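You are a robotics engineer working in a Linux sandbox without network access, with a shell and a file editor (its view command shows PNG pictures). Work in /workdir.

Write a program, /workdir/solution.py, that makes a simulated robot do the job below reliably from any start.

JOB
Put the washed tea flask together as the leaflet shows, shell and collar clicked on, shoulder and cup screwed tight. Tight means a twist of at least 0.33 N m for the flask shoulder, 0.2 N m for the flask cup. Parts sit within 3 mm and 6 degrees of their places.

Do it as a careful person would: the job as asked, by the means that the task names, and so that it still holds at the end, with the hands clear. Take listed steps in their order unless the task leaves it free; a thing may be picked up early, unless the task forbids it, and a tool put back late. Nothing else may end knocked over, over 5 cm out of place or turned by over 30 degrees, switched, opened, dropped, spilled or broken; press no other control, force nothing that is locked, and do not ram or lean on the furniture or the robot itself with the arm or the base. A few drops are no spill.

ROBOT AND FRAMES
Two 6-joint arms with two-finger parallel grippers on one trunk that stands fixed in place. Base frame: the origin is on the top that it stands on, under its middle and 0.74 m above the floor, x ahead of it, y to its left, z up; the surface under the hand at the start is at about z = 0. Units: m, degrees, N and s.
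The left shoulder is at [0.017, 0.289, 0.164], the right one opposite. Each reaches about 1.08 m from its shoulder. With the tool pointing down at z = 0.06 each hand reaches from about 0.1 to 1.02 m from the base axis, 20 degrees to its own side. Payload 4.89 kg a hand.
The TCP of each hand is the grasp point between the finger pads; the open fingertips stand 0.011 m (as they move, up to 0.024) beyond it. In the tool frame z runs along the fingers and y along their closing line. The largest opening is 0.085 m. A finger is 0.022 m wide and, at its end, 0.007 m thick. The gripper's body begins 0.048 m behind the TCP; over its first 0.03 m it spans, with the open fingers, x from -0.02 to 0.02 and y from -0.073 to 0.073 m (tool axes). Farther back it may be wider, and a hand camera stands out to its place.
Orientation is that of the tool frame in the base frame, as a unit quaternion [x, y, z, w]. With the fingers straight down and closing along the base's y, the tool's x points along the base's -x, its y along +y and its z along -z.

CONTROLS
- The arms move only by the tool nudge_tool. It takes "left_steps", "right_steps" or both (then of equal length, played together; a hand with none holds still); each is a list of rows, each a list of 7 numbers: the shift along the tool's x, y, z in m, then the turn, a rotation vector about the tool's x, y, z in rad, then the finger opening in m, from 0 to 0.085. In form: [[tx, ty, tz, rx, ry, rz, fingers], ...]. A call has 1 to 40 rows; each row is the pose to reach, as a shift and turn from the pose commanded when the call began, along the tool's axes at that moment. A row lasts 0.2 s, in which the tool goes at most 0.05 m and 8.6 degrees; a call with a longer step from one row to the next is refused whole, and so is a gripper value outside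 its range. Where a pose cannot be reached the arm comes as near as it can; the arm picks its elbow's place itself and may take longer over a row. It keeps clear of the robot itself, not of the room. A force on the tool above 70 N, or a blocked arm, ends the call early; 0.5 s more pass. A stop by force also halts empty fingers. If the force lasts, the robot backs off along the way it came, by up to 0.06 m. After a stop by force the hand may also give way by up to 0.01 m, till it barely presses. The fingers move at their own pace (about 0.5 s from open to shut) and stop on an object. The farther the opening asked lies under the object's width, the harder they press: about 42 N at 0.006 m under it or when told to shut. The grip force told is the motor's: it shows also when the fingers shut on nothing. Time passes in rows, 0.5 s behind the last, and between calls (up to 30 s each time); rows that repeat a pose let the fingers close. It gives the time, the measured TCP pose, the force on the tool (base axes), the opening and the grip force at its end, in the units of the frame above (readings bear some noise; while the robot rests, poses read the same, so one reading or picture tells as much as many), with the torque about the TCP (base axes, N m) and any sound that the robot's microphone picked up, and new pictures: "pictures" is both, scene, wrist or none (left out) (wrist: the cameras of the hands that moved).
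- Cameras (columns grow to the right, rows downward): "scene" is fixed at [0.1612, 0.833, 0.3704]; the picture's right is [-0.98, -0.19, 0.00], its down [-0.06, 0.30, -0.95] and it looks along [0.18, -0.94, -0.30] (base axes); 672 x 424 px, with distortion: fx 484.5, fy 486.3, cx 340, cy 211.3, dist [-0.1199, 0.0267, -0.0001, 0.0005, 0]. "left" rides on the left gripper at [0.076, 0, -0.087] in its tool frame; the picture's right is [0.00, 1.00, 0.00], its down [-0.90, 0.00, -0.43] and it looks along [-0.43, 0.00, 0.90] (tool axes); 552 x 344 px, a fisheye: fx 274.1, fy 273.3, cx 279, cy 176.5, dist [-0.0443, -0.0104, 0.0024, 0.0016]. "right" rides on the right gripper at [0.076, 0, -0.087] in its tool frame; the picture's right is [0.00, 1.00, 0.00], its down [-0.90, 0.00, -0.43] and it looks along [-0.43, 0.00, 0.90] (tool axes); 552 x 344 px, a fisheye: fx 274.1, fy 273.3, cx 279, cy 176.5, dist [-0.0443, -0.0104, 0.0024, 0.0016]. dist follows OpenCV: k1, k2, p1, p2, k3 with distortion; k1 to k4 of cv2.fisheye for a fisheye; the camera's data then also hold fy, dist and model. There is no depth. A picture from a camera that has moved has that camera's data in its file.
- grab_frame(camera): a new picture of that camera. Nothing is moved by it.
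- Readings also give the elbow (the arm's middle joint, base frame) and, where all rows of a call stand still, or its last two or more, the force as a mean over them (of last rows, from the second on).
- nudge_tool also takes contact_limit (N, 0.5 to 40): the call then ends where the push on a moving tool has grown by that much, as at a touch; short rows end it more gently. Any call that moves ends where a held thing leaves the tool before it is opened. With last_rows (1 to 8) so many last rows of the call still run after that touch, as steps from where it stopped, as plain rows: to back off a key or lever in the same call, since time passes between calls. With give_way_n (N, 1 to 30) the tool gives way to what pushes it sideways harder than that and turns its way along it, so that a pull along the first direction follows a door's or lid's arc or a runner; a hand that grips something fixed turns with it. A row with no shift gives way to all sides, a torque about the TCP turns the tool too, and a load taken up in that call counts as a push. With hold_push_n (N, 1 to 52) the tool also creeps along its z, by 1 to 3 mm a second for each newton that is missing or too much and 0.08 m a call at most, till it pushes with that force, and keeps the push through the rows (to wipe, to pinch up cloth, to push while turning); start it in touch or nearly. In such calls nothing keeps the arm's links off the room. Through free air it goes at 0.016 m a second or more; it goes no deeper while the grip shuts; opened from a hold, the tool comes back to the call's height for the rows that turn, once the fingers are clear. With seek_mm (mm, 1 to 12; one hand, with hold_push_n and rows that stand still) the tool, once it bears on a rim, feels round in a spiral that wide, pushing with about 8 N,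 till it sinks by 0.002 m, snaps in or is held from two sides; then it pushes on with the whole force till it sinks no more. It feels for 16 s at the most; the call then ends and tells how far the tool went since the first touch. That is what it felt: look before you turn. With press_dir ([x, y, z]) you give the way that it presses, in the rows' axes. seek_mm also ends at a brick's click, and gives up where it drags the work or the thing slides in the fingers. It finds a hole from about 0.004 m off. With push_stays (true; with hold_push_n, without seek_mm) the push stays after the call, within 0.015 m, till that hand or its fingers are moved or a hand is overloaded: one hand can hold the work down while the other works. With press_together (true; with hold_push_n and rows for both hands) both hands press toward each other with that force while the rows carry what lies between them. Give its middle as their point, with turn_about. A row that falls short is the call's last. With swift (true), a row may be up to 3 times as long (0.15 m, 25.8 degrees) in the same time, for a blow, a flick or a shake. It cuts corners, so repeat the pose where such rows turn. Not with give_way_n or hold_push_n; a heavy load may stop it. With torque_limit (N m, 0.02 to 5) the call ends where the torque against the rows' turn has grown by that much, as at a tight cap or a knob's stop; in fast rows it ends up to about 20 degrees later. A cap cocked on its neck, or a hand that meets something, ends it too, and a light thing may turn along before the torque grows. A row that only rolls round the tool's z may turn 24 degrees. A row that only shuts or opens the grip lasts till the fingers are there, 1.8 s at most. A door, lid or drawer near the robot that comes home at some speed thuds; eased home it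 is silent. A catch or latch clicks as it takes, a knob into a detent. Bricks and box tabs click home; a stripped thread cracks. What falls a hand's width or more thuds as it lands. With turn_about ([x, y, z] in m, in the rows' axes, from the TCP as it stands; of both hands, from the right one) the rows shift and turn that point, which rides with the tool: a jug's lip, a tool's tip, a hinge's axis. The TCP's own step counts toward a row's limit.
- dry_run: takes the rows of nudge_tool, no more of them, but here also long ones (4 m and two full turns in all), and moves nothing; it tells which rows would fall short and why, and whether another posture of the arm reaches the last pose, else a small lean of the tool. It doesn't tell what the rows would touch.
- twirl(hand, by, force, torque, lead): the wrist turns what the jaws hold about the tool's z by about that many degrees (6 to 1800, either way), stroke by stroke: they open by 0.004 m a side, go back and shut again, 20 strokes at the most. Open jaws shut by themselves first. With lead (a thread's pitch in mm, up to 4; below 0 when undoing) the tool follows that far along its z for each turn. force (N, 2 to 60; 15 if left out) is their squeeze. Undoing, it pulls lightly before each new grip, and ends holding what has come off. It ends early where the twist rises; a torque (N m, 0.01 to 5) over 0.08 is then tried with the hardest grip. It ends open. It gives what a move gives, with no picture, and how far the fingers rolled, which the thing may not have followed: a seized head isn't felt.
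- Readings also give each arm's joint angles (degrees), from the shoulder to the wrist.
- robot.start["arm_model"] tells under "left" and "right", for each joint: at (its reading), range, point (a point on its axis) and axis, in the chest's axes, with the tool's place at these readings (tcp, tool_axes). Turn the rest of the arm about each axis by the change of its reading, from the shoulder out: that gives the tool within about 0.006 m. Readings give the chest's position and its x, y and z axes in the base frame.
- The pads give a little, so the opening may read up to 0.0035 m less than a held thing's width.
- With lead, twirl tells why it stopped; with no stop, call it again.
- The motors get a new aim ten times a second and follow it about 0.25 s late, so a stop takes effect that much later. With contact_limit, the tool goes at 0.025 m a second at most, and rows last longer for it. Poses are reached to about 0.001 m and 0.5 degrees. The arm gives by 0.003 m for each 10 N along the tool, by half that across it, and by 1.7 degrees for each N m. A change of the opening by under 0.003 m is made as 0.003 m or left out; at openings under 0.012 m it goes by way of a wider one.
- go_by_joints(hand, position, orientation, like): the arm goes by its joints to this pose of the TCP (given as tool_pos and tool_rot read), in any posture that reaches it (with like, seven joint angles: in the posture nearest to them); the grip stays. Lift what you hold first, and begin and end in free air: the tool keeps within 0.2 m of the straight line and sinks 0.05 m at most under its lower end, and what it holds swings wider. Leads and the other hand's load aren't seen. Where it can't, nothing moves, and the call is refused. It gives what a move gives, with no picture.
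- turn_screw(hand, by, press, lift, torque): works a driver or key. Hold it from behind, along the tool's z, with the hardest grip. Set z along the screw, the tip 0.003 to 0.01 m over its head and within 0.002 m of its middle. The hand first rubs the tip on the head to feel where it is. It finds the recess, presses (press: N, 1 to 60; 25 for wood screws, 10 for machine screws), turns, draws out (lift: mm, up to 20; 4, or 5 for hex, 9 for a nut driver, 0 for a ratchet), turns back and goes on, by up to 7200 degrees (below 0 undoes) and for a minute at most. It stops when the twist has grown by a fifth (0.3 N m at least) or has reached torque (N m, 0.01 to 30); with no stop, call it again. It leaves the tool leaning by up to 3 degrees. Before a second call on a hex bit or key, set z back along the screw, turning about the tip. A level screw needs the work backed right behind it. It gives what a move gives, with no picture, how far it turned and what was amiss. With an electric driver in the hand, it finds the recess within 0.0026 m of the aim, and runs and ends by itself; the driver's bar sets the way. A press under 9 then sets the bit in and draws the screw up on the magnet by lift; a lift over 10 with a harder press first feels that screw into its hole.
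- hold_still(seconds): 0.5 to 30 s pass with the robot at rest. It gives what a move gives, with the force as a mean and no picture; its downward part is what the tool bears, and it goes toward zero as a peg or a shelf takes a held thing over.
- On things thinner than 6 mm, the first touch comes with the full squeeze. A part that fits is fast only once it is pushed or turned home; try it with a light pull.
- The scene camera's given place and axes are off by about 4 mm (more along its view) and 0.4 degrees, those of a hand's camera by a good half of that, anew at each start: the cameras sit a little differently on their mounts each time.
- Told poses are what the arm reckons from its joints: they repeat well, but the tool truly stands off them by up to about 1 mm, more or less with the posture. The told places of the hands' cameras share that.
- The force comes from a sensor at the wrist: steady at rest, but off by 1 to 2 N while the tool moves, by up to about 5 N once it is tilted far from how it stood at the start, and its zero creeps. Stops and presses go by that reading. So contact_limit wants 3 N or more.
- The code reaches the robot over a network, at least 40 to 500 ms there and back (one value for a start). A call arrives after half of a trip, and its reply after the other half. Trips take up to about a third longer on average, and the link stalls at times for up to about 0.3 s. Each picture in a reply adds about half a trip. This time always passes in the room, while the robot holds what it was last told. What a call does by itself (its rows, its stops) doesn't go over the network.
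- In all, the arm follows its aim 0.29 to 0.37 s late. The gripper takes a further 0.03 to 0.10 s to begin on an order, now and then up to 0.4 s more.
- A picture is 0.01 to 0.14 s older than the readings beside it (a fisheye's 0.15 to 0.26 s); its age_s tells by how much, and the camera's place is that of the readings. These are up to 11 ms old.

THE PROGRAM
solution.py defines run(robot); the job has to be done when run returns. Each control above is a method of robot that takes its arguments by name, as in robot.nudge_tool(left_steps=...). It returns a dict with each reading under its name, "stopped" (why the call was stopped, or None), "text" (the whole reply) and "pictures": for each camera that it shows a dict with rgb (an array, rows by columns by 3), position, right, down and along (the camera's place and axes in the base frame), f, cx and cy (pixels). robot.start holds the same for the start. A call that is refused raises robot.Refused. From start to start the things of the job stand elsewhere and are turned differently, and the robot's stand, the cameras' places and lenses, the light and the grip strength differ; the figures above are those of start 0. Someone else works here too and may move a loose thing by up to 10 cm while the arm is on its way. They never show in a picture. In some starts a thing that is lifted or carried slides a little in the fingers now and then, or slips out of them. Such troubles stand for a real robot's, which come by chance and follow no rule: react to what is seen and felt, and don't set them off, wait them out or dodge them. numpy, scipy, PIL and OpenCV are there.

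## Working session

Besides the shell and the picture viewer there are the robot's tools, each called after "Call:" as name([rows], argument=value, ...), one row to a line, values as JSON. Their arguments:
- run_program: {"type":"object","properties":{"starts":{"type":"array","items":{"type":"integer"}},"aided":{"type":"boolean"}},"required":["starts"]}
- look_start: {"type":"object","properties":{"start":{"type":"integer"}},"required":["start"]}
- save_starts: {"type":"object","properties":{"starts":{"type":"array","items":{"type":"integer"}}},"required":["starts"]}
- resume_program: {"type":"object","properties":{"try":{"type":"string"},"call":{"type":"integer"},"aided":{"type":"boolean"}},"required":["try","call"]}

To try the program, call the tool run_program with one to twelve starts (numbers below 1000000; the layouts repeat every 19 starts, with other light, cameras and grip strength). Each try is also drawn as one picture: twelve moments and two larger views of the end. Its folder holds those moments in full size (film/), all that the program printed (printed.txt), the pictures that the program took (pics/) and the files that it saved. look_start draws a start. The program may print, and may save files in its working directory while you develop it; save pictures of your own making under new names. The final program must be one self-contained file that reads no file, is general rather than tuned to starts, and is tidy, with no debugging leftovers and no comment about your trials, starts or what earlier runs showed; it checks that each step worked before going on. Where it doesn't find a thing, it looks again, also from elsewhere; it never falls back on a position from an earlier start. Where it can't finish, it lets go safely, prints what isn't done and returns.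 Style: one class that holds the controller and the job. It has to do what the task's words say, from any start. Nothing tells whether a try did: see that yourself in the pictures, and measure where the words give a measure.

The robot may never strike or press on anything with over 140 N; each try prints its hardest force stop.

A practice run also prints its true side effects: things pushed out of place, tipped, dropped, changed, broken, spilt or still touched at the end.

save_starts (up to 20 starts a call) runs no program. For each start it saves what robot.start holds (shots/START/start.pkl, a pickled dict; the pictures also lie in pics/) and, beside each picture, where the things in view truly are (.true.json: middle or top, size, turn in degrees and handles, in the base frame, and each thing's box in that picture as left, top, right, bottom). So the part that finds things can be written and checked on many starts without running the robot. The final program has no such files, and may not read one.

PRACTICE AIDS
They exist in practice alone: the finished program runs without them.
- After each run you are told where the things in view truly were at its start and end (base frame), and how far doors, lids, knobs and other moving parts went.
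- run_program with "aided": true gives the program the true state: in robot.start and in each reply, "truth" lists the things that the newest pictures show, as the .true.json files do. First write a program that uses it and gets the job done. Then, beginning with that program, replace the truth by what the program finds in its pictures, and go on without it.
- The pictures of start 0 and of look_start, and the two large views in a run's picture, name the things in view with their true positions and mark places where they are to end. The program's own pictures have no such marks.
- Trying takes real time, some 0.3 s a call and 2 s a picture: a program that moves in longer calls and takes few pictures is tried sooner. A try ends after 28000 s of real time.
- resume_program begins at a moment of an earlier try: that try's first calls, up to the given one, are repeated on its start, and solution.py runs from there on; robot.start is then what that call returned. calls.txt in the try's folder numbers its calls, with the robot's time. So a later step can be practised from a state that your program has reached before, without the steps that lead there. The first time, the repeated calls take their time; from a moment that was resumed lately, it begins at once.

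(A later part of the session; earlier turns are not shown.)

```bash
cd /workdir && cat src/aid.py && cat dev/ed.py && cat dev/sum.sh && cat dev/inhand1.py | head -60 && ls runs dev
```

```text
import pickle, sys, time
T0 = time.time()
class Aided(FlaskJob):
    truth = {}
    n = 0
    calls = 0
    limit = 900
    def resume(s, folder, call):
        s.__dict__.update(pickle.load(open(f'/workdir/runs/{folder}/state_{call}.pkl', 'rb')))
        s.n = 100; return s
    log = None
    def note(s, text, loud=False):
        if s.log is None: s.log = open('log.txt', 'w')
        s.log.write(f"[{s.state['time_s']}] {text}\n"); s.log.flush()
        if loud or text.startswith(('TROUBLE', 'MOVED', 'SLID', 'DONE')): print(f"[{s.state['time_s']}] {text}"[:200])
    def nudge(s, hand, rows, **limits):
        stopped = super().nudge(hand, rows, **limits)
        heard = [l for l in s.state['text'].splitlines() if l.startswith('heard') or 'out of reach' in l]
        if heard or (stopped and 'as much as was asked' not in stopped):
            s.note(f"   {hand} {heard} {stopped} at {s.state[hand+'_tool_pos']} w {s.state[hand+'_grip_width']}")
        return stopped
    def __init__(s, robot):
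        super().__init__(robot)
        outer = s
        class Tap:
            def __getattr__(t, k):
                f = getattr(robot, k)
                if not callable(f): return f
                def g(**a):
                    outer.calls += 1
                    if outer.calls > outer.limit or time.time() - T0 > 2400: raise SystemExit('WATCHDOG')
                    outer.rep = f(**a); return outer.rep
                return g
        s.robot = Tap()
    def look(s, hand):
        pic = super().look(hand)
        tag = sys._getframe(1).f_code.co_name + '_' + str(sys._getframe(1).f_locals.get('name', s.held['name'] if s.held else ''))
        tr = s.rep.get('truth', [])
        for t in tr:
            k = t['name'].split()[-1]
            if k in PARTS and k in s.truth and k not in s.built and k in s.places and np.linalg.norm(np.subtract(t['centre'], s.truth[k]['centre'])) > 0.003 or k == 'foot' and k in s.truth and np.linalg.norm(np.subtract(t['centre'], s.truth[k]['centre'])) > 0.003:
                s.note(f"MOVED {k} {s.truth[k]['centre']} -> {t['centre']} tilt {t['tilt']} ({tag})")
            s.truth[k] = t
        s.n += 1
        d = dict(s.rep['pictures'][hand]); d['truth'] = tr; d['cam'] = hand; d['tag'] = tag; d['time'] = s.state['time_s']
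        d['pos'] = s.state[hand+'_tool_pos']; d['rot'] = s.state[hand+'_tool_rot']; d['w'] = s.state[hand+'_grip_width']
        d['built'] = list(s.built); d['held'] = s.held and dict(s.held, axes=s.held['axes'].as_quat())
        d['places'] = dict(s.places); d['mount'] = s.mounts[hand]; d['doubt'] = s.doubts[hand]; d['load'] = pic['load']
        d['rgb'] = cv2.imencode('.png', pic['rgb'])[1]
        pickle.dump(d, open(f'shot_{s.n:03d}_{tag}.pkl', 'wb'))
        s.note(f"shot {s.n} {tag}")
        return pic
    def true(s, n):
        t = s.truth[n]; c = np.array([*t['centre'][:2], t['foot_top_z'][0]])
        if n == 'shell':
            c = c - 0.021 * s.circle(np.radians(t['yaw']))
        return c
    def survey(s, names):
        super().survey(names)
        if s.truth:
            s.note('survey errors ' + ' '.join(f"{n} {np.round((s.places[n]-s.true(n))/MM,1)}" for n in names) + f" handle {s.wrap(s.handle - s.truth['shell']['yaw']):.0f}")
    def locate(s, hand, name):
        super().locate(hand, name)
        if s.truth:
            s.note(f"locate error {hand} {name} {np.round((s.places[name]-s.true(name))/MM,1)} mount {np.round(s.mounts[hand]*1e3,1)}")
    def see_held(s, hand):
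        super().see_held(hand)
        if s.truth:
            n = s.held['name']; p, r = s.pose(hand)
            b = r.inv().apply(s.true(n) - p)
            s.note(f"held {n} true-believed {np.round((b-s.held['bottom'])*1e3,1)} tilt {s.truth[n]['tilt']} w {s.state[hand+'_grip_width']} gf {s.state[hand+'_grip_force']}")
    def fit_part(s, name):
        s.note(f"===== {name} call {s.calls}")
        pickle.dump({k: v for k, v in s.__dict__.items() if k not in ('robot', 'log', 'rep')} | {'truth': s.truth}, open(f'state_{s.calls}.pkl', 'wb'))
        super().fit_part(name)
    def recover(s):
        for hand in PARKING: s.look(hand)
        return False

def run(robot):
    Aided(robot).run()
class Ed:
    def __init__(s,p='/workdir/src/main.py'): s.p=p; s.t=open(p).read()
    def rep(s,a,b,n=1):
        assert s.t.count(a)>=1,('missing',a)
        assert n==0 or s.t.count(a)==n,(a,s.t.count(a))
        s.t=s.t.replace(a,b)
    def method(s,name,text):
        i=s.t.index(f'    def {name}(')
        if s.t[:i].endswith('    @staticmethod\n'): i-=len('    @staticmethod\n')
        import re
        m=re.compile(r'\n\n(    def |    @|    # ----|\ndef )').search(s.t,s.t.index(f'    def {name}('))
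        s.t=s.t[:i]+(text.strip('\n')+s.t[m.start():] if text else s.t[m.start()+2:])
    def save(s): open(s.p,'w').write(s.t)
#!/bin/sh
# one line per part and run
for d in "$@"; do echo "== $d"; awk '
/=====/ {if (l) print l; l=$1" "$3"("$5"):"; next}
/ stops /{l=l" "$4; next}
/ pressed with/{l=l" | press "$5"N "$7"mm "$NF; next}
/ ran: /{l=l" ran"$5"@"$7; next}
/ twist /{l=l" "$4; next}
/TROUBLE|SLID|left the tool|blocked|thud|crack|70 N/{s=$0; l=l" !!"substr(s,1,90)}
END{print l}' $d/log.txt | cut -c1-260; done
import sys,glob; sys.path.insert(0,'dev'); sys.path.insert(0,'src')
from eyes import loadpics,truth,np,pickle
from main import *
class J(FlaskJob):
    def __init__(s):
        class R: start={}
        super().__init__(R)
    def note(s,t): pass
    def take(s,p):
        p.update(hand=p['cam'],opening=p['w']); p.setdefault('load',None)
        s.mounts[p['cam']]=p['mount']; s.doubts[p['cam']]=p['doubt']; s.built=p['built']; s.places=dict(p['places'])
        return p
if __name__=='__main__':
  for run in sys.argv[1:]:
    A=loadpics(f'runs/{run}/shot*pick*')+loadpics(f'runs/{run}/shot*see_held*'); A.sort(key=lambda p:p['file'])
    for p in A:
        j=J(); j.take(p); p['load']=None; n=p['tag'].split('_')[-1]; pos,rot=p['tool']
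        if p['held']:
            pl=pos+rot.apply(p['held']['bottom']); ax=(rot*Rotation.from_quat(p['held']['axes'])).as_matrix()
        else: pl=j.places[n]; ax=np.eye(3)
        q,a,sup=j.fit([p],j.rims(n),pl,[.003,.003,0,0,0,0],(4,3,2,1.5),ax)
        t=truth(p,n)
        print(run[-3:],p['cam'][0],p['tag'].ljust(18),rot.inv().apply(q-pl)[:2]*1e3,'%.2f'%sup,'truth',rot.inv().apply(t-pl)*1e3)
dev:
c6.pkl
cal1.py
cal2.py
cam.py
det1.py
det2.py
ed.py
ex1.py
ex10.py
ex11.py
ex12.py
ex13.py
ex14.py
ex15.py
ex16.py
ex17.py
ex2.py
ex3.py
ex4.py
ex5.py
ex6.py
ex7.py
ex8.py
ex9.py
eyes.py
fit.py
geo1.pkl
geo1.py
geo2.pkl
hough.pkl
hough1.py
inhand1.py
lay.py
lib.py
loc1.py
over.py
prof.py
refine1.py
show.py
sum.sh

runs:
002_start1
003_start10
004_start10
005_start5
006_start5
007_start5
008_start6
009_start6
010_start5
011_start5
012_start5
013_start5
014_start5
015_start5
016_start5
017_start5
018_start5
019_start3
020_start3
021_start5
022_start5
023_start5
024_start100
024_start101
024_start102
024_start103
024_start104
024_start105
024_start106
024_start107
024_start108
024_start109
024_start110
024_start111
025_start112
025_start113
026_start112
026_start113
027_start114
027_start115
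027_start116
027_start117
027_start118
027_start119
```

```bash
cd /workdir && dev/sum.sh runs/027_* | cut -c1-220 && grep -n "===== cup" -A60 runs/027_start114/log.txt | cut -c1-200 | head -70
```

```text
== runs/027_start114
[71.6] pad(42): 1.6 | press -0.1N -1.3mm False
[161.8] shell(90): 1.1 | press 25.4N -1.1mm True
[245.5] liner(144): 7.5 0.2 | press 0.9N -1.0mm False
[333.5] seal(199): -1.7 | press 11.0N -1.8mm False
[414.3] shoulder(249): 3.4 2.2 ran0.04@-144.9 ran0.01@-144.9 ran-0.04@-0.1 0.35 0.41 0.49
[571.0] collar(324): -0.5 | press 24.5N -1.3mm True !![722.7]    right [] stopped in row 3 (right hand): the held thing left the tool; the comma
[722.7] strainer(426): 0.2 | press 4.8N -1.2mm False
[807.1] cork(478): -0.5 | press 8.8N -1.5mm False
[881.6] cup(529): 0.4 !![966.7]    right [] stopped in row 3 (right hand): the held thing left the tool; the comma ran0.00@139.7 0.05 0.09 0.08 0.10 0.07 0.07 0.10 0.09 0.09 0.09 0.07 0.06 0.06 0.07 0.07 0.07 0.07 0.07 0
== runs/027_start115
[86.5] pad(42): 2.6 | press 2.1N -1.0mm False
[195.1] shell(91): 1.0 | press 26.6N -0.5mm True
[298.6] liner(144): 0.1 | press 2.1N -0.4mm False
[397.7] seal(196): 0.1 | press 11.3N -0.4mm False
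[496.3] shoulder(247): 0.0 ran0.02@-144.9 ran0.06@-144.9 ran-0.07@-48.0 0.07 0.17 0.15 0.13 0.23 0.21 0.41 0.44 0.48
[697.2] collar(322): -0.6 | press 26.1N -0.8mm True !![882.6]    right [] stopped in row 2 (right hand): the held thing left the tool; the comma
[884.5] strainer(422): !![930.1] TROUBLE the strainer is no longer where it was
== runs/027_start116
[78.7] pad(42): 2.3 | press 1.0N -1.1mm False
[174.7] shell(90): 1.2 | press 24.9N -0.6mm True
[269.9] liner(143): -0.0 | press 0.0N -0.7mm False
[362.9] seal(193): -0.4 | press 10.4N -1.2mm False
[449.9] shoulder(243): -0.0 ran0.06@-144.9 ran0.08@-144.9 ran-0.15@26.1 0.35 0.37 0.30 0.41 0.47 0.54
[624.8] collar(315): 6.7 6.7 -0.7 | press 25.1N -1.5mm True !![726.4]    right [] stopped in row 2 (right hand): the held thing left the tool; the comma
[728.2] strainer(377): !![855.9] TROUBLE the strainer is no longer where it was
== runs/027_start117
[77.1] pad(42): 2.1 | press 1.5N -0.5mm False
[174.4] shell(91): 9.2 11.1 11.6 9.6 4.5 4.8 4.4 4.4 4.4 4.5 4.6 4.3 4.4 4.4 4.4 !![342.6] TROUBLE the shell does not go in
== runs/027_start118
[69.8] pad(42): 1.0 | press 0.7N -0.8mm False
[157.7] shell(91): 1.6 | press 25.5N -0.4mm True
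[243.9] liner(144): -0.2 | press 1.4N -0.6mm False
[321.3] seal(196): -0.4 | press 11.4N -1.1mm False
[394.8] shoulder(246): 0.1 ran0.05@-144.9 ran0.04@-144.7 ran-0.18@25.6 0.54
[549.1] collar(313): -0.9 | press 24.8N -1.2mm True !![627.1]    right [] stopped in row 1 (right hand): the held thing left the tool; the comma
[627.1] strainer(364): -1.7 | press 6.0N -0.5mm False
[705.7] cork(417): -0.1 | press 9.7N -0.7mm False
[781.5] cup(469): !![910.2]    right [] stopped in row 5 (right hand): the held thing left the tool; the comma !![910.2] TROUBLE the right hand did not get where it should (stopped in row 5 (right hand):
== runs/027_start119
[69.5] pad(42): 2.1 | press 1.0N -0.1mm False
[156.1] shell(91): 1.2 | press 25.4N -1.3mm True
[239.4] liner(146): -0.1 | press 1.1N -0.0mm False
[317.8] seal(197): 0.0 | press 10.9N -0.6mm False
[392.1] shoulder(249): -0.1 ran0.06@-144.8 ran0.08@-144.7 ran-0.18@25.9 0.33 0.39 0.44 0.48
[624.5] collar(361): -0.7 | press 25.0N -1.8mm True !![700.9]    right [] stopped in row 2 (right hand): the held thing left the tool; the comma
[702.4] strainer(413): -0.1 | press 6.8N -0.0mm False
[782.0] cork(467): 0.1 | press 10.1N -0.3mm False
[855.3] cup(519): 0.2 ran0.04@-144.8 ran-0.16@-85.7 0.27 0.31
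311:[881.6] ===== cup call 529
312-[890.3] shot 90 locate_foot
313-[890.3] offset foot [0.4 0.9 0. ] support 0.36
314-[898.1] shot 91 locate_foot
315-[898.1] offset foot [ 0.4  0.7 -0. ] support 0.45
316-[898.1] located foot support 0.41
317-[898.1] offset foot [-0.   0.1  0. ] support 0.37
318-[898.1] offset foot [-0.  -0.1 -0. ] support 0.46
319-[898.1] locate error right foot [-0.   0.9  0. ] mount [ 0.4 -2.   2.7 -2.1 -2.   0.6]
320-[903.9] shot 92 locate_cup
321-[903.9] offset cup [-0.3  0.3  0. ] support 0.65
322-[910.1] shot 93 locate_cup
323-[910.1] offset cup [-0.6  0.9  0. ] support 0.65
324-[910.1] located cup support 0.63
325-[910.1] offset cup [ 0.1 -0.1  0. ] support 0.61
326-[910.1] offset cup [-0.1  0.3  0. ] support 0.69
327-[910.1] locate error right cup [-0.5  1.4  0. ] mount [ 0.5 -1.9  2.7 -2.  -2.   0.6]
328-[919.4] shot 94 pick_cup
329-[919.4] offset cup [ 0.  -0.3  0. ] support 0.39
330-[926.7] shot 95 see_held_cup
331-[926.7] in hand free cup [ 0.3  1.7 -1.2] axis [ 0.2 -0.6] support 0.43
332-[926.7] in hand flat cup [ 0.   1.7 -0. ] support 0.27
333-[926.7] held cup true-believed [-0.5 -1.6  0. ] tilt 0 w 0.0605 gf 37.7
334-[936.3] shot 96 set_in_cup
335-[936.3] offset foot [-0.   0.2  0. ] support 0.37
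336-[939.5] shot 97 see_held_cup
337-[939.5] in hand free cup [ 0.6  0.2 -1.1] axis [ 0.1 -0.6] support 0.58
338-[939.5] in hand flat cup [ 0.2  0.  -0. ] support 0.32
339-[939.5] held cup true-believed [-0.1 -1.1 -0.4] tilt 0 w 0.0605 gf 38.4
340-[949.0] cup stops 0.4 mm over its rest, off [0.2 0.6] F [-0.2  0.3  1. ] T [-0.02 -0.01  0.02]
341-[964.1]    right ['heard: pop'] None at [0.2923, -0.0497, 0.2824] w 0.0
342-[966.7]    right [] stopped in row 3 (right hand): the held thing left the tool; the commanded pose is now the measured one at [0.2922, -0.0514, 0.2833] w 0.0
343-[966.7] cup ran: twist 0.00 yaw 139.7 z 283.3 stopped in row 3 (right hand): the held thing left the tool; the commanded pose is now the measured one
344-[970.4] cup twist 0.05 yaw 133.4 at [292.2 -51.5 276.9] push 17.3
345-[971.8] cup twist 0.09 yaw 126.4 at [291.3 -51.3 276.2] push 17.0
346-[973.1] cup twist 0.08 yaw 119.2 at [291.5 -51.  276.3] push 17.8
347-[974.5] cup twist 0.10 yaw 112.3 at [291.4 -51.5 276.2] push 16.9
348-[975.9] cup twist 0.07 yaw 105.4 at [291.6 -50.9 276.3] push 18.1
349-[977.2] cup twist 0.07 yaw 98.6 at [291.4 -51.3 276.2] push 17.4
350-[978.6] cup twist 0.10 yaw 91.2 at [291.1 -51.1 276.2] push 17.0
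351-[979.9] cup twist 0.09 yaw 84.2 at [291.2 -51.1 276.1] push 16.9
352-[981.3] cup twist 0.09 yaw 77.4 at [291.2 -50.9 276.1] push 16.7
353-[982.6] cup twist 0.09 yaw 70.5 at [291.5 -50.9 276.1] push 17.6
354-[984.0] cup twist 0.07 yaw 63.4 at [291.6 -50.8 276.1] push 17.9
355-[985.3] cup twist 0.06 yaw 56.3 at [291.8 -50.7 276. ] push 17.5
356-[986.7] cup twist 0.06 yaw 49.3 at [292.  -50.5 275.9] push 17.1
357-[988.0] cup twist 0.07 yaw 42.4 at [292.2 -50.2 275.9] push 17.4
358-[989.4] cup twist 0.07 yaw 35.3 at [291.9 -50.2 275.7] push 19.2
359-[990.7] cup twist 0.07 yaw 28.2 at [291.9 -50.4 275.7] push 16.9
360-[992.1] cup twist 0.07 yaw 21.1 at [292.1 -50.4 275.7] push 17.6
361-[993.4] cup twist 0.07 yaw 14.2 at [292.  -50.6 275.6] push 19.4
362-[994.8] cup twist 0.06 yaw 7.2 at [291.8 -50.9 275.6] push 17.4
363-[996.1] cup twist 0.07 yaw 0.3 at [292.2 -51.  275.6] push 17.1
364-[997.5] cup twist 0.07 yaw -6.7 at [291.7 -51.1 275.6] push 17.6
365-[998.9] cup twist 0.07 yaw -13.6 at [292.  -51.4 275.5] push 17.7
366-[1000.2] cup twist 0.07 yaw -20.6 at [291.9 -51.1 275.5] push 17.8
367-[1001.6] cup twist 0.08 yaw -27.5 at [291.6 -51.1 275.5] push 17.8
368-[1002.9] cup twist 0.08 yaw -35.0 at [291.3 -51.  275.4] push 17.6
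369-[1029.8] cup ran: twist 0.16 yaw -144.4 z 250.4 None
370-[1033.5] cup twist 0.16 yaw -147.6 at [291.1 -50.  249.9] push 17.2
371-[1034.9] cup twist 0.16 yaw -150.7 at [291.2 -50.  249.9] push 17.4
```

```bash
cd /workdir && cat dev/show.py dev/over.py dev/loc1.py | head -90; ls runs/027_start114 | head -20; head -c 1500 runs/027_start114/calls.txt
```

```text
import sys; sys.path.insert(0,'dev')
from eyes import *
# show.py zoom cols x0 y0 x1 y1 files...
z=float(sys.argv[1]); cols=int(sys.argv[2]); x0,y0,x1,y1=map(int,sys.argv[3:7])
ims=[]
for f in sys.argv[7:]:
    for p in loadpics(f):
        im=cv2.resize(p['rgb'][y0:y1,x0:x1,::-1],None,fx=z,fy=z,interpolation=cv2.INTER_CUBIC).copy()
        cv2.putText(im,p['file'].split('/')[1][4:]+' '+p['file'].split('shot_')[1][:-4],(3,14),0,0.5,(0,255,255))
        ims.append(im)
while len(ims)%cols: ims.append(ims[0]*0)
cv2.imwrite('view/m.png',np.vstack([np.hstack(ims[i:i+cols]) for i in range(0,len(ims),cols)]))
import sys,glob; sys.path.insert(0,'dev'); sys.path.insert(0,'src')
from inhand1 import *
# over.py zoom cols x0 y0 x1 y1 files : overlays believed rims of the subject of each picture
z=float(sys.argv[1]); cols=int(sys.argv[2]); x0,y0,x1,y1=map(int,sys.argv[3:7]); ims=[]
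for f in sys.argv[7:]:
  for p in loadpics(f):
    j=J(); j.take(p); n=p['tag'].split('_')[-1]; pos,rot=p['tool']; ax=np.eye(3)
    if 'see_held' in p['tag']:
        p['load']=None; pl=pos+rot.apply(p['held']['bottom']); ax=(rot*Rotation.from_quat(p['held']['axes'])).as_matrix()
    else:
        if 'set_in' in p['tag'] or n not in j.places: n='foot'
        pl=j.places[n]
    q,a,sup=j.fit([p],j.rims(n),pl,[.003,.003,0,0,0,0],(4,3,2,1.5),ax)
    P,N,O,W=j.edges(p,j.rims(n),q,a,1.5); uv=j.project(p,P)
    im=cv2.resize((255*(p['rgb'][y0:y1,x0:x1,::-1]/255.)**0.7).astype(np.uint8),None,fx=z,fy=z,interpolation=cv2.INTER_CUBIC).copy()
    for u,o,w in zip(uv,O,W):
        cv2.circle(im,tuple(np.int32(((u-[x0,y0]+.5)*z-.5)*8)),14,(0,255,0) if abs(o)<.5 and w>.5 else (255,128,0),-1,cv2.LINE_AA,3)
    cv2.putText(im,p['file'].split('/')[1][9:]+' '+p['file'].split('shot_')[1][:-4]+' %.2f'%sup,(3,14),0,0.5,(0,255,255)); ims.append(im)
while len(ims)%cols: ims.append(ims[0]*0)
cv2.imwrite('view/m.png',np.vstack([np.hstack(ims[i:i+cols]) for i in range(0,len(ims),cols)]))
import sys,glob; sys.path.insert(0,'dev'); sys.path.insert(0,'src')
from inhand1 import *
R={}
for run in sys.argv[1:]:
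    A=loadpics(f'{run}/shot*locate*')
    for a,b in zip(A,A[1:]):
        if a['tag']!=b['tag'] or int(b['file'].split('shot_')[1][:3])-int(a['file'].split('shot_')[1][:3])!=1: continue
        n=a['tag'].split('_')[-1]; j=J(); j.take(b); j.take(a); t=truth(a,n)
        if t is None: continue
        z=0.0 if t[2]<0.002 else 0.004
        s1,p1=j.measure([a,b],n,z); s0,p0=j.measure([a,b],n,0.004-z)
        pz,_,_=j.fit([a,b],j.rims(n),p1,[.004,.004,.004,0,0,0],(2,2,1.5,1.5))
        j.places[n]=p1
        each=[j.fit([q],j.rims(n),p1,LEVEL,(2,1.5))[2] for q in (a,b)]
        R.setdefault(n if n!='foot' else 'on '+a['built'][-1],[]).append(f'{s1:.2f}/{s0:.2f}({(pz[2]-z)*1e3:.1f})[{min(each):.2f}]')
for n,v in R.items(): print(n.ljust(11),*v)
calls.txt
film
film.png
log.txt
pics
printed.txt
shot_001_survey_.pkl
shot_002_survey_.pkl
shot_003_survey_.pkl
shot_004_survey_.pkl
shot_005_survey_.pkl
shot_006_survey_.pkl
shot_007_survey_.pkl
shot_008_survey_.pkl
shot_009_survey_.pkl
shot_010_survey_.pkl
shot_011_survey_.pkl
shot_012_survey_.pkl
shot_013_locate_foot.pkl
shot_014_locate_foot.pkl
1 1.4 s nudge_tool
2 2.7 s nudge_tool
3 5.9 s nudge_tool
4 8.2 s nudge_tool
5 10.4 s nudge_tool
6 11.5 s hold_still
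7 11.6 s grab_frame
8 14.4 s nudge_tool
9 15.5 s hold_still
10 15.6 s grab_frame
11 18.4 s nudge_tool
12 19.5 s hold_still
13 19.6 s grab_frame
14 23.8 s nudge_tool
15 24.9 s hold_still
16 25.0 s grab_frame
17 29.0 s nudge_tool
18 30.1 s hold_still
19 30.2 s grab_frame
20 34.4 s nudge_tool
21 35.5 s hold_still
22 35.6 s grab_frame
23 39.9 s nudge_tool
24 42.0 s nudge_tool
25 43.1 s hold_still
26 43.2 s grab_frame
27 46.0 s nudge_tool
28 47.1 s hold_still
29 47.2 s grab_frame
30 49.9 s nudge_tool
31 50.9 s hold_still
32 51.0 s grab_frame
33 55.3 s nudge_tool
34 56.4 s hold_still
35 56.5 s grab_frame
36 60.7 s nudge_tool
37 61.8 s hold_still
38 61.9 s grab_frame
39 66.2 s nudge_tool
40 67.2 s hold_still
41 67.3 s grab_frame
42 71.6 s nudge_tool
43 92.8 s dry_run
44 97.5 s nudge_tool
45 98.6 s hold_still
46 98.7 s grab_frame
47 98.9 s dry_run
48 105.5 s nudge_tool
49 106.5 s hold_still
50 106.7 s grab_frame
51 106.9 s dry_run
52 109.2 s nudge_tool
53 110.3 s hold_still
54 110.4 s grab_frame
55 110.6 s dry_run
56 117.1 s nudge_tool
57 118.2 s hold_still
58 118.3 s grab_frame
59 118.5 s dry_run
60 119.9 s nudge_tool
61 122.8 s nudge_tool
62 124.0 s nudge_tool
63 125.2 s nudge_tool
64 126.3 s nudge_tool
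65 127.4 s hold_still
66 127.5 s grab_frame
67 130.3 s nudge_tool
68 131.7 s nudge_tool
69 132.7 s hold_still
70 132.8 s grab_frame
71 134.5 s nudge_tool
72 138.2 s nu
```

```bash
cd /workdir && grep -h "MOVED" runs/02[4-7]*/log.txt | cut -c1-170 | head -20; grep -h "held .* true-believed" runs/027_*/log.txt | awk '{print $3, $(NF-2), $NF}' | sort | awk '{a[$1]=a[$1]" "$2"/"$3} END{for(k in a) print k, substr(a[k],1,150)}'; grep -n "===== shoulder" -A60 runs/027_start115/log.txt | grep -E "ran|twist|stops" | cut -c1-170 | head -20
```

```text
[576.2] MOVED foot [0.287, -0.057, 0.01] -> [0.291, -0.053, 0.01] tilt 0 (locate_foot)
[1184.6] MOVED foot [0.291, -0.053, 0.01] -> [0.301, -0.044, 0.01] tilt 0 (recover_)
[157.5] MOVED pad [0.25, 0.067, 0.014] -> [0.25, 0.064, 0.014] tilt 0 (see_held_pad)
[701.7] MOVED foot [0.29, -0.08, 0.01] -> [0.287, -0.078, 0.01] tilt 0 (locate_foot)
[343.8] MOVED foot [0.251, -0.074, 0.01] -> [0.255, -0.075, 0.01] tilt 0 (recover_shell)
strainer  0.0305/37.3 0.0305/37.9 0.0312/37.8 0.0312/38.2 0.0319/35.7 0.0319/36.2
pad  0.0496/7.2 0.05/10.0 0.05/5.2 0.05/5.8 0.0503/7.6 0.0504/7.5 0.0507/8.4 0.0508/7.6 0.0508/7.6 0.0508/8.2 0.0509/7.3 0.0513/7.8
liner  0.0312/42.8 0.0312/43.0 0.0315/37.5 0.0315/37.8 0.0315/37.8 0.0315/37.9 0.0319/35.3 0.0319/35.8 0.032/43.4 0.032/43.5
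cork  0.032/37.7 0.032/37.8 0.0327/35.9 0.0327/36.0 0.0328/37.6 0.0328/38.0
shell  0.0035/34.1 0.0035/34.4 0.004/34.3 0.004/34.9 0.004/38.8 0.004/39.3 0.004/40.2 0.004/40.5 0.0041/39.0 0.0041/39.4 0.0042/32.1 0.0042/33.0
cup  0.0605/37.7 0.0605/38.4 0.0607/37.5 0.0608/36.2 0.0608/36.3
seal  0.0091/35.6 0.0091/35.7 0.0092/37.4 0.0092/37.6 0.0092/38.4 0.0092/42.4 0.0092/42.9 0.0092/43.6 0.0092/43.8 0.0095/38.0
shoulder  0.0536/35.8 0.0536/35.8 0.0536/42.3 0.0536/42.4 0.0536/43.2 0.0536/43.8 0.054/37.5 0.054/37.8 0.054/37.9 0.054/37.9
collar  0.0505/37.6 0.0505/38.0 0.0512/37.4 0.0512/37.6 0.0512/42.1 0.0512/42.5 0.0517/34.8 0.0517/35.3 0.052/43.2 0.052/44.3
189-[578.6] shoulder stops 0.0 mm over its rest, off [-0.4  0.3] F [-1.1 -0.7  1.8] T [-0.03 -0.03  0.  ]
190-[612.8] shoulder ran: twist 0.02 yaw -144.9 z 207.6 None
191-[644.5] shoulder ran: twist 0.06 yaw -144.9 z 204.5 None
193-[673.7] shoulder ran: twist -0.07 yaw -48.0 z 203.0 stopped in row 28 (right hand): the torque grew by the amount asked; the commanded pose is now the measured one
194-[678.1] shoulder twist 0.07 yaw -54.3 at [287.9 -78.7 201.6] push 29.0
195-[679.8] shoulder twist 0.17 yaw -61.2 at [289.1 -76.7 201.4] push 24.8
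196-[681.5] shoulder twist 0.15 yaw -64.2 at [289.7 -76.5 200.7] push 26.5
197-[683.2] shoulder twist 0.13 yaw -67.3 at [290.8 -76.2 200.6] push 28.5
198-[684.9] shoulder twist 0.23 yaw -70.0 at [291.  -76.8 200.5] push 26.8
199-[686.6] shoulder twist 0.21 yaw -73.0 at [291.1 -77.4 200.2] push 26.6
200-[688.3] shoulder twist 0.41 yaw -75.7 at [291.1 -77.4 200. ] push 27.4
201-[690.0] shoulder twist 0.44 yaw -78.5 at [290.8 -77.7 199.9] push 27.6
202-[691.7] shoulder twist 0.48 yaw -81.3 at [291.  -78.  199.8] push 27.5
```

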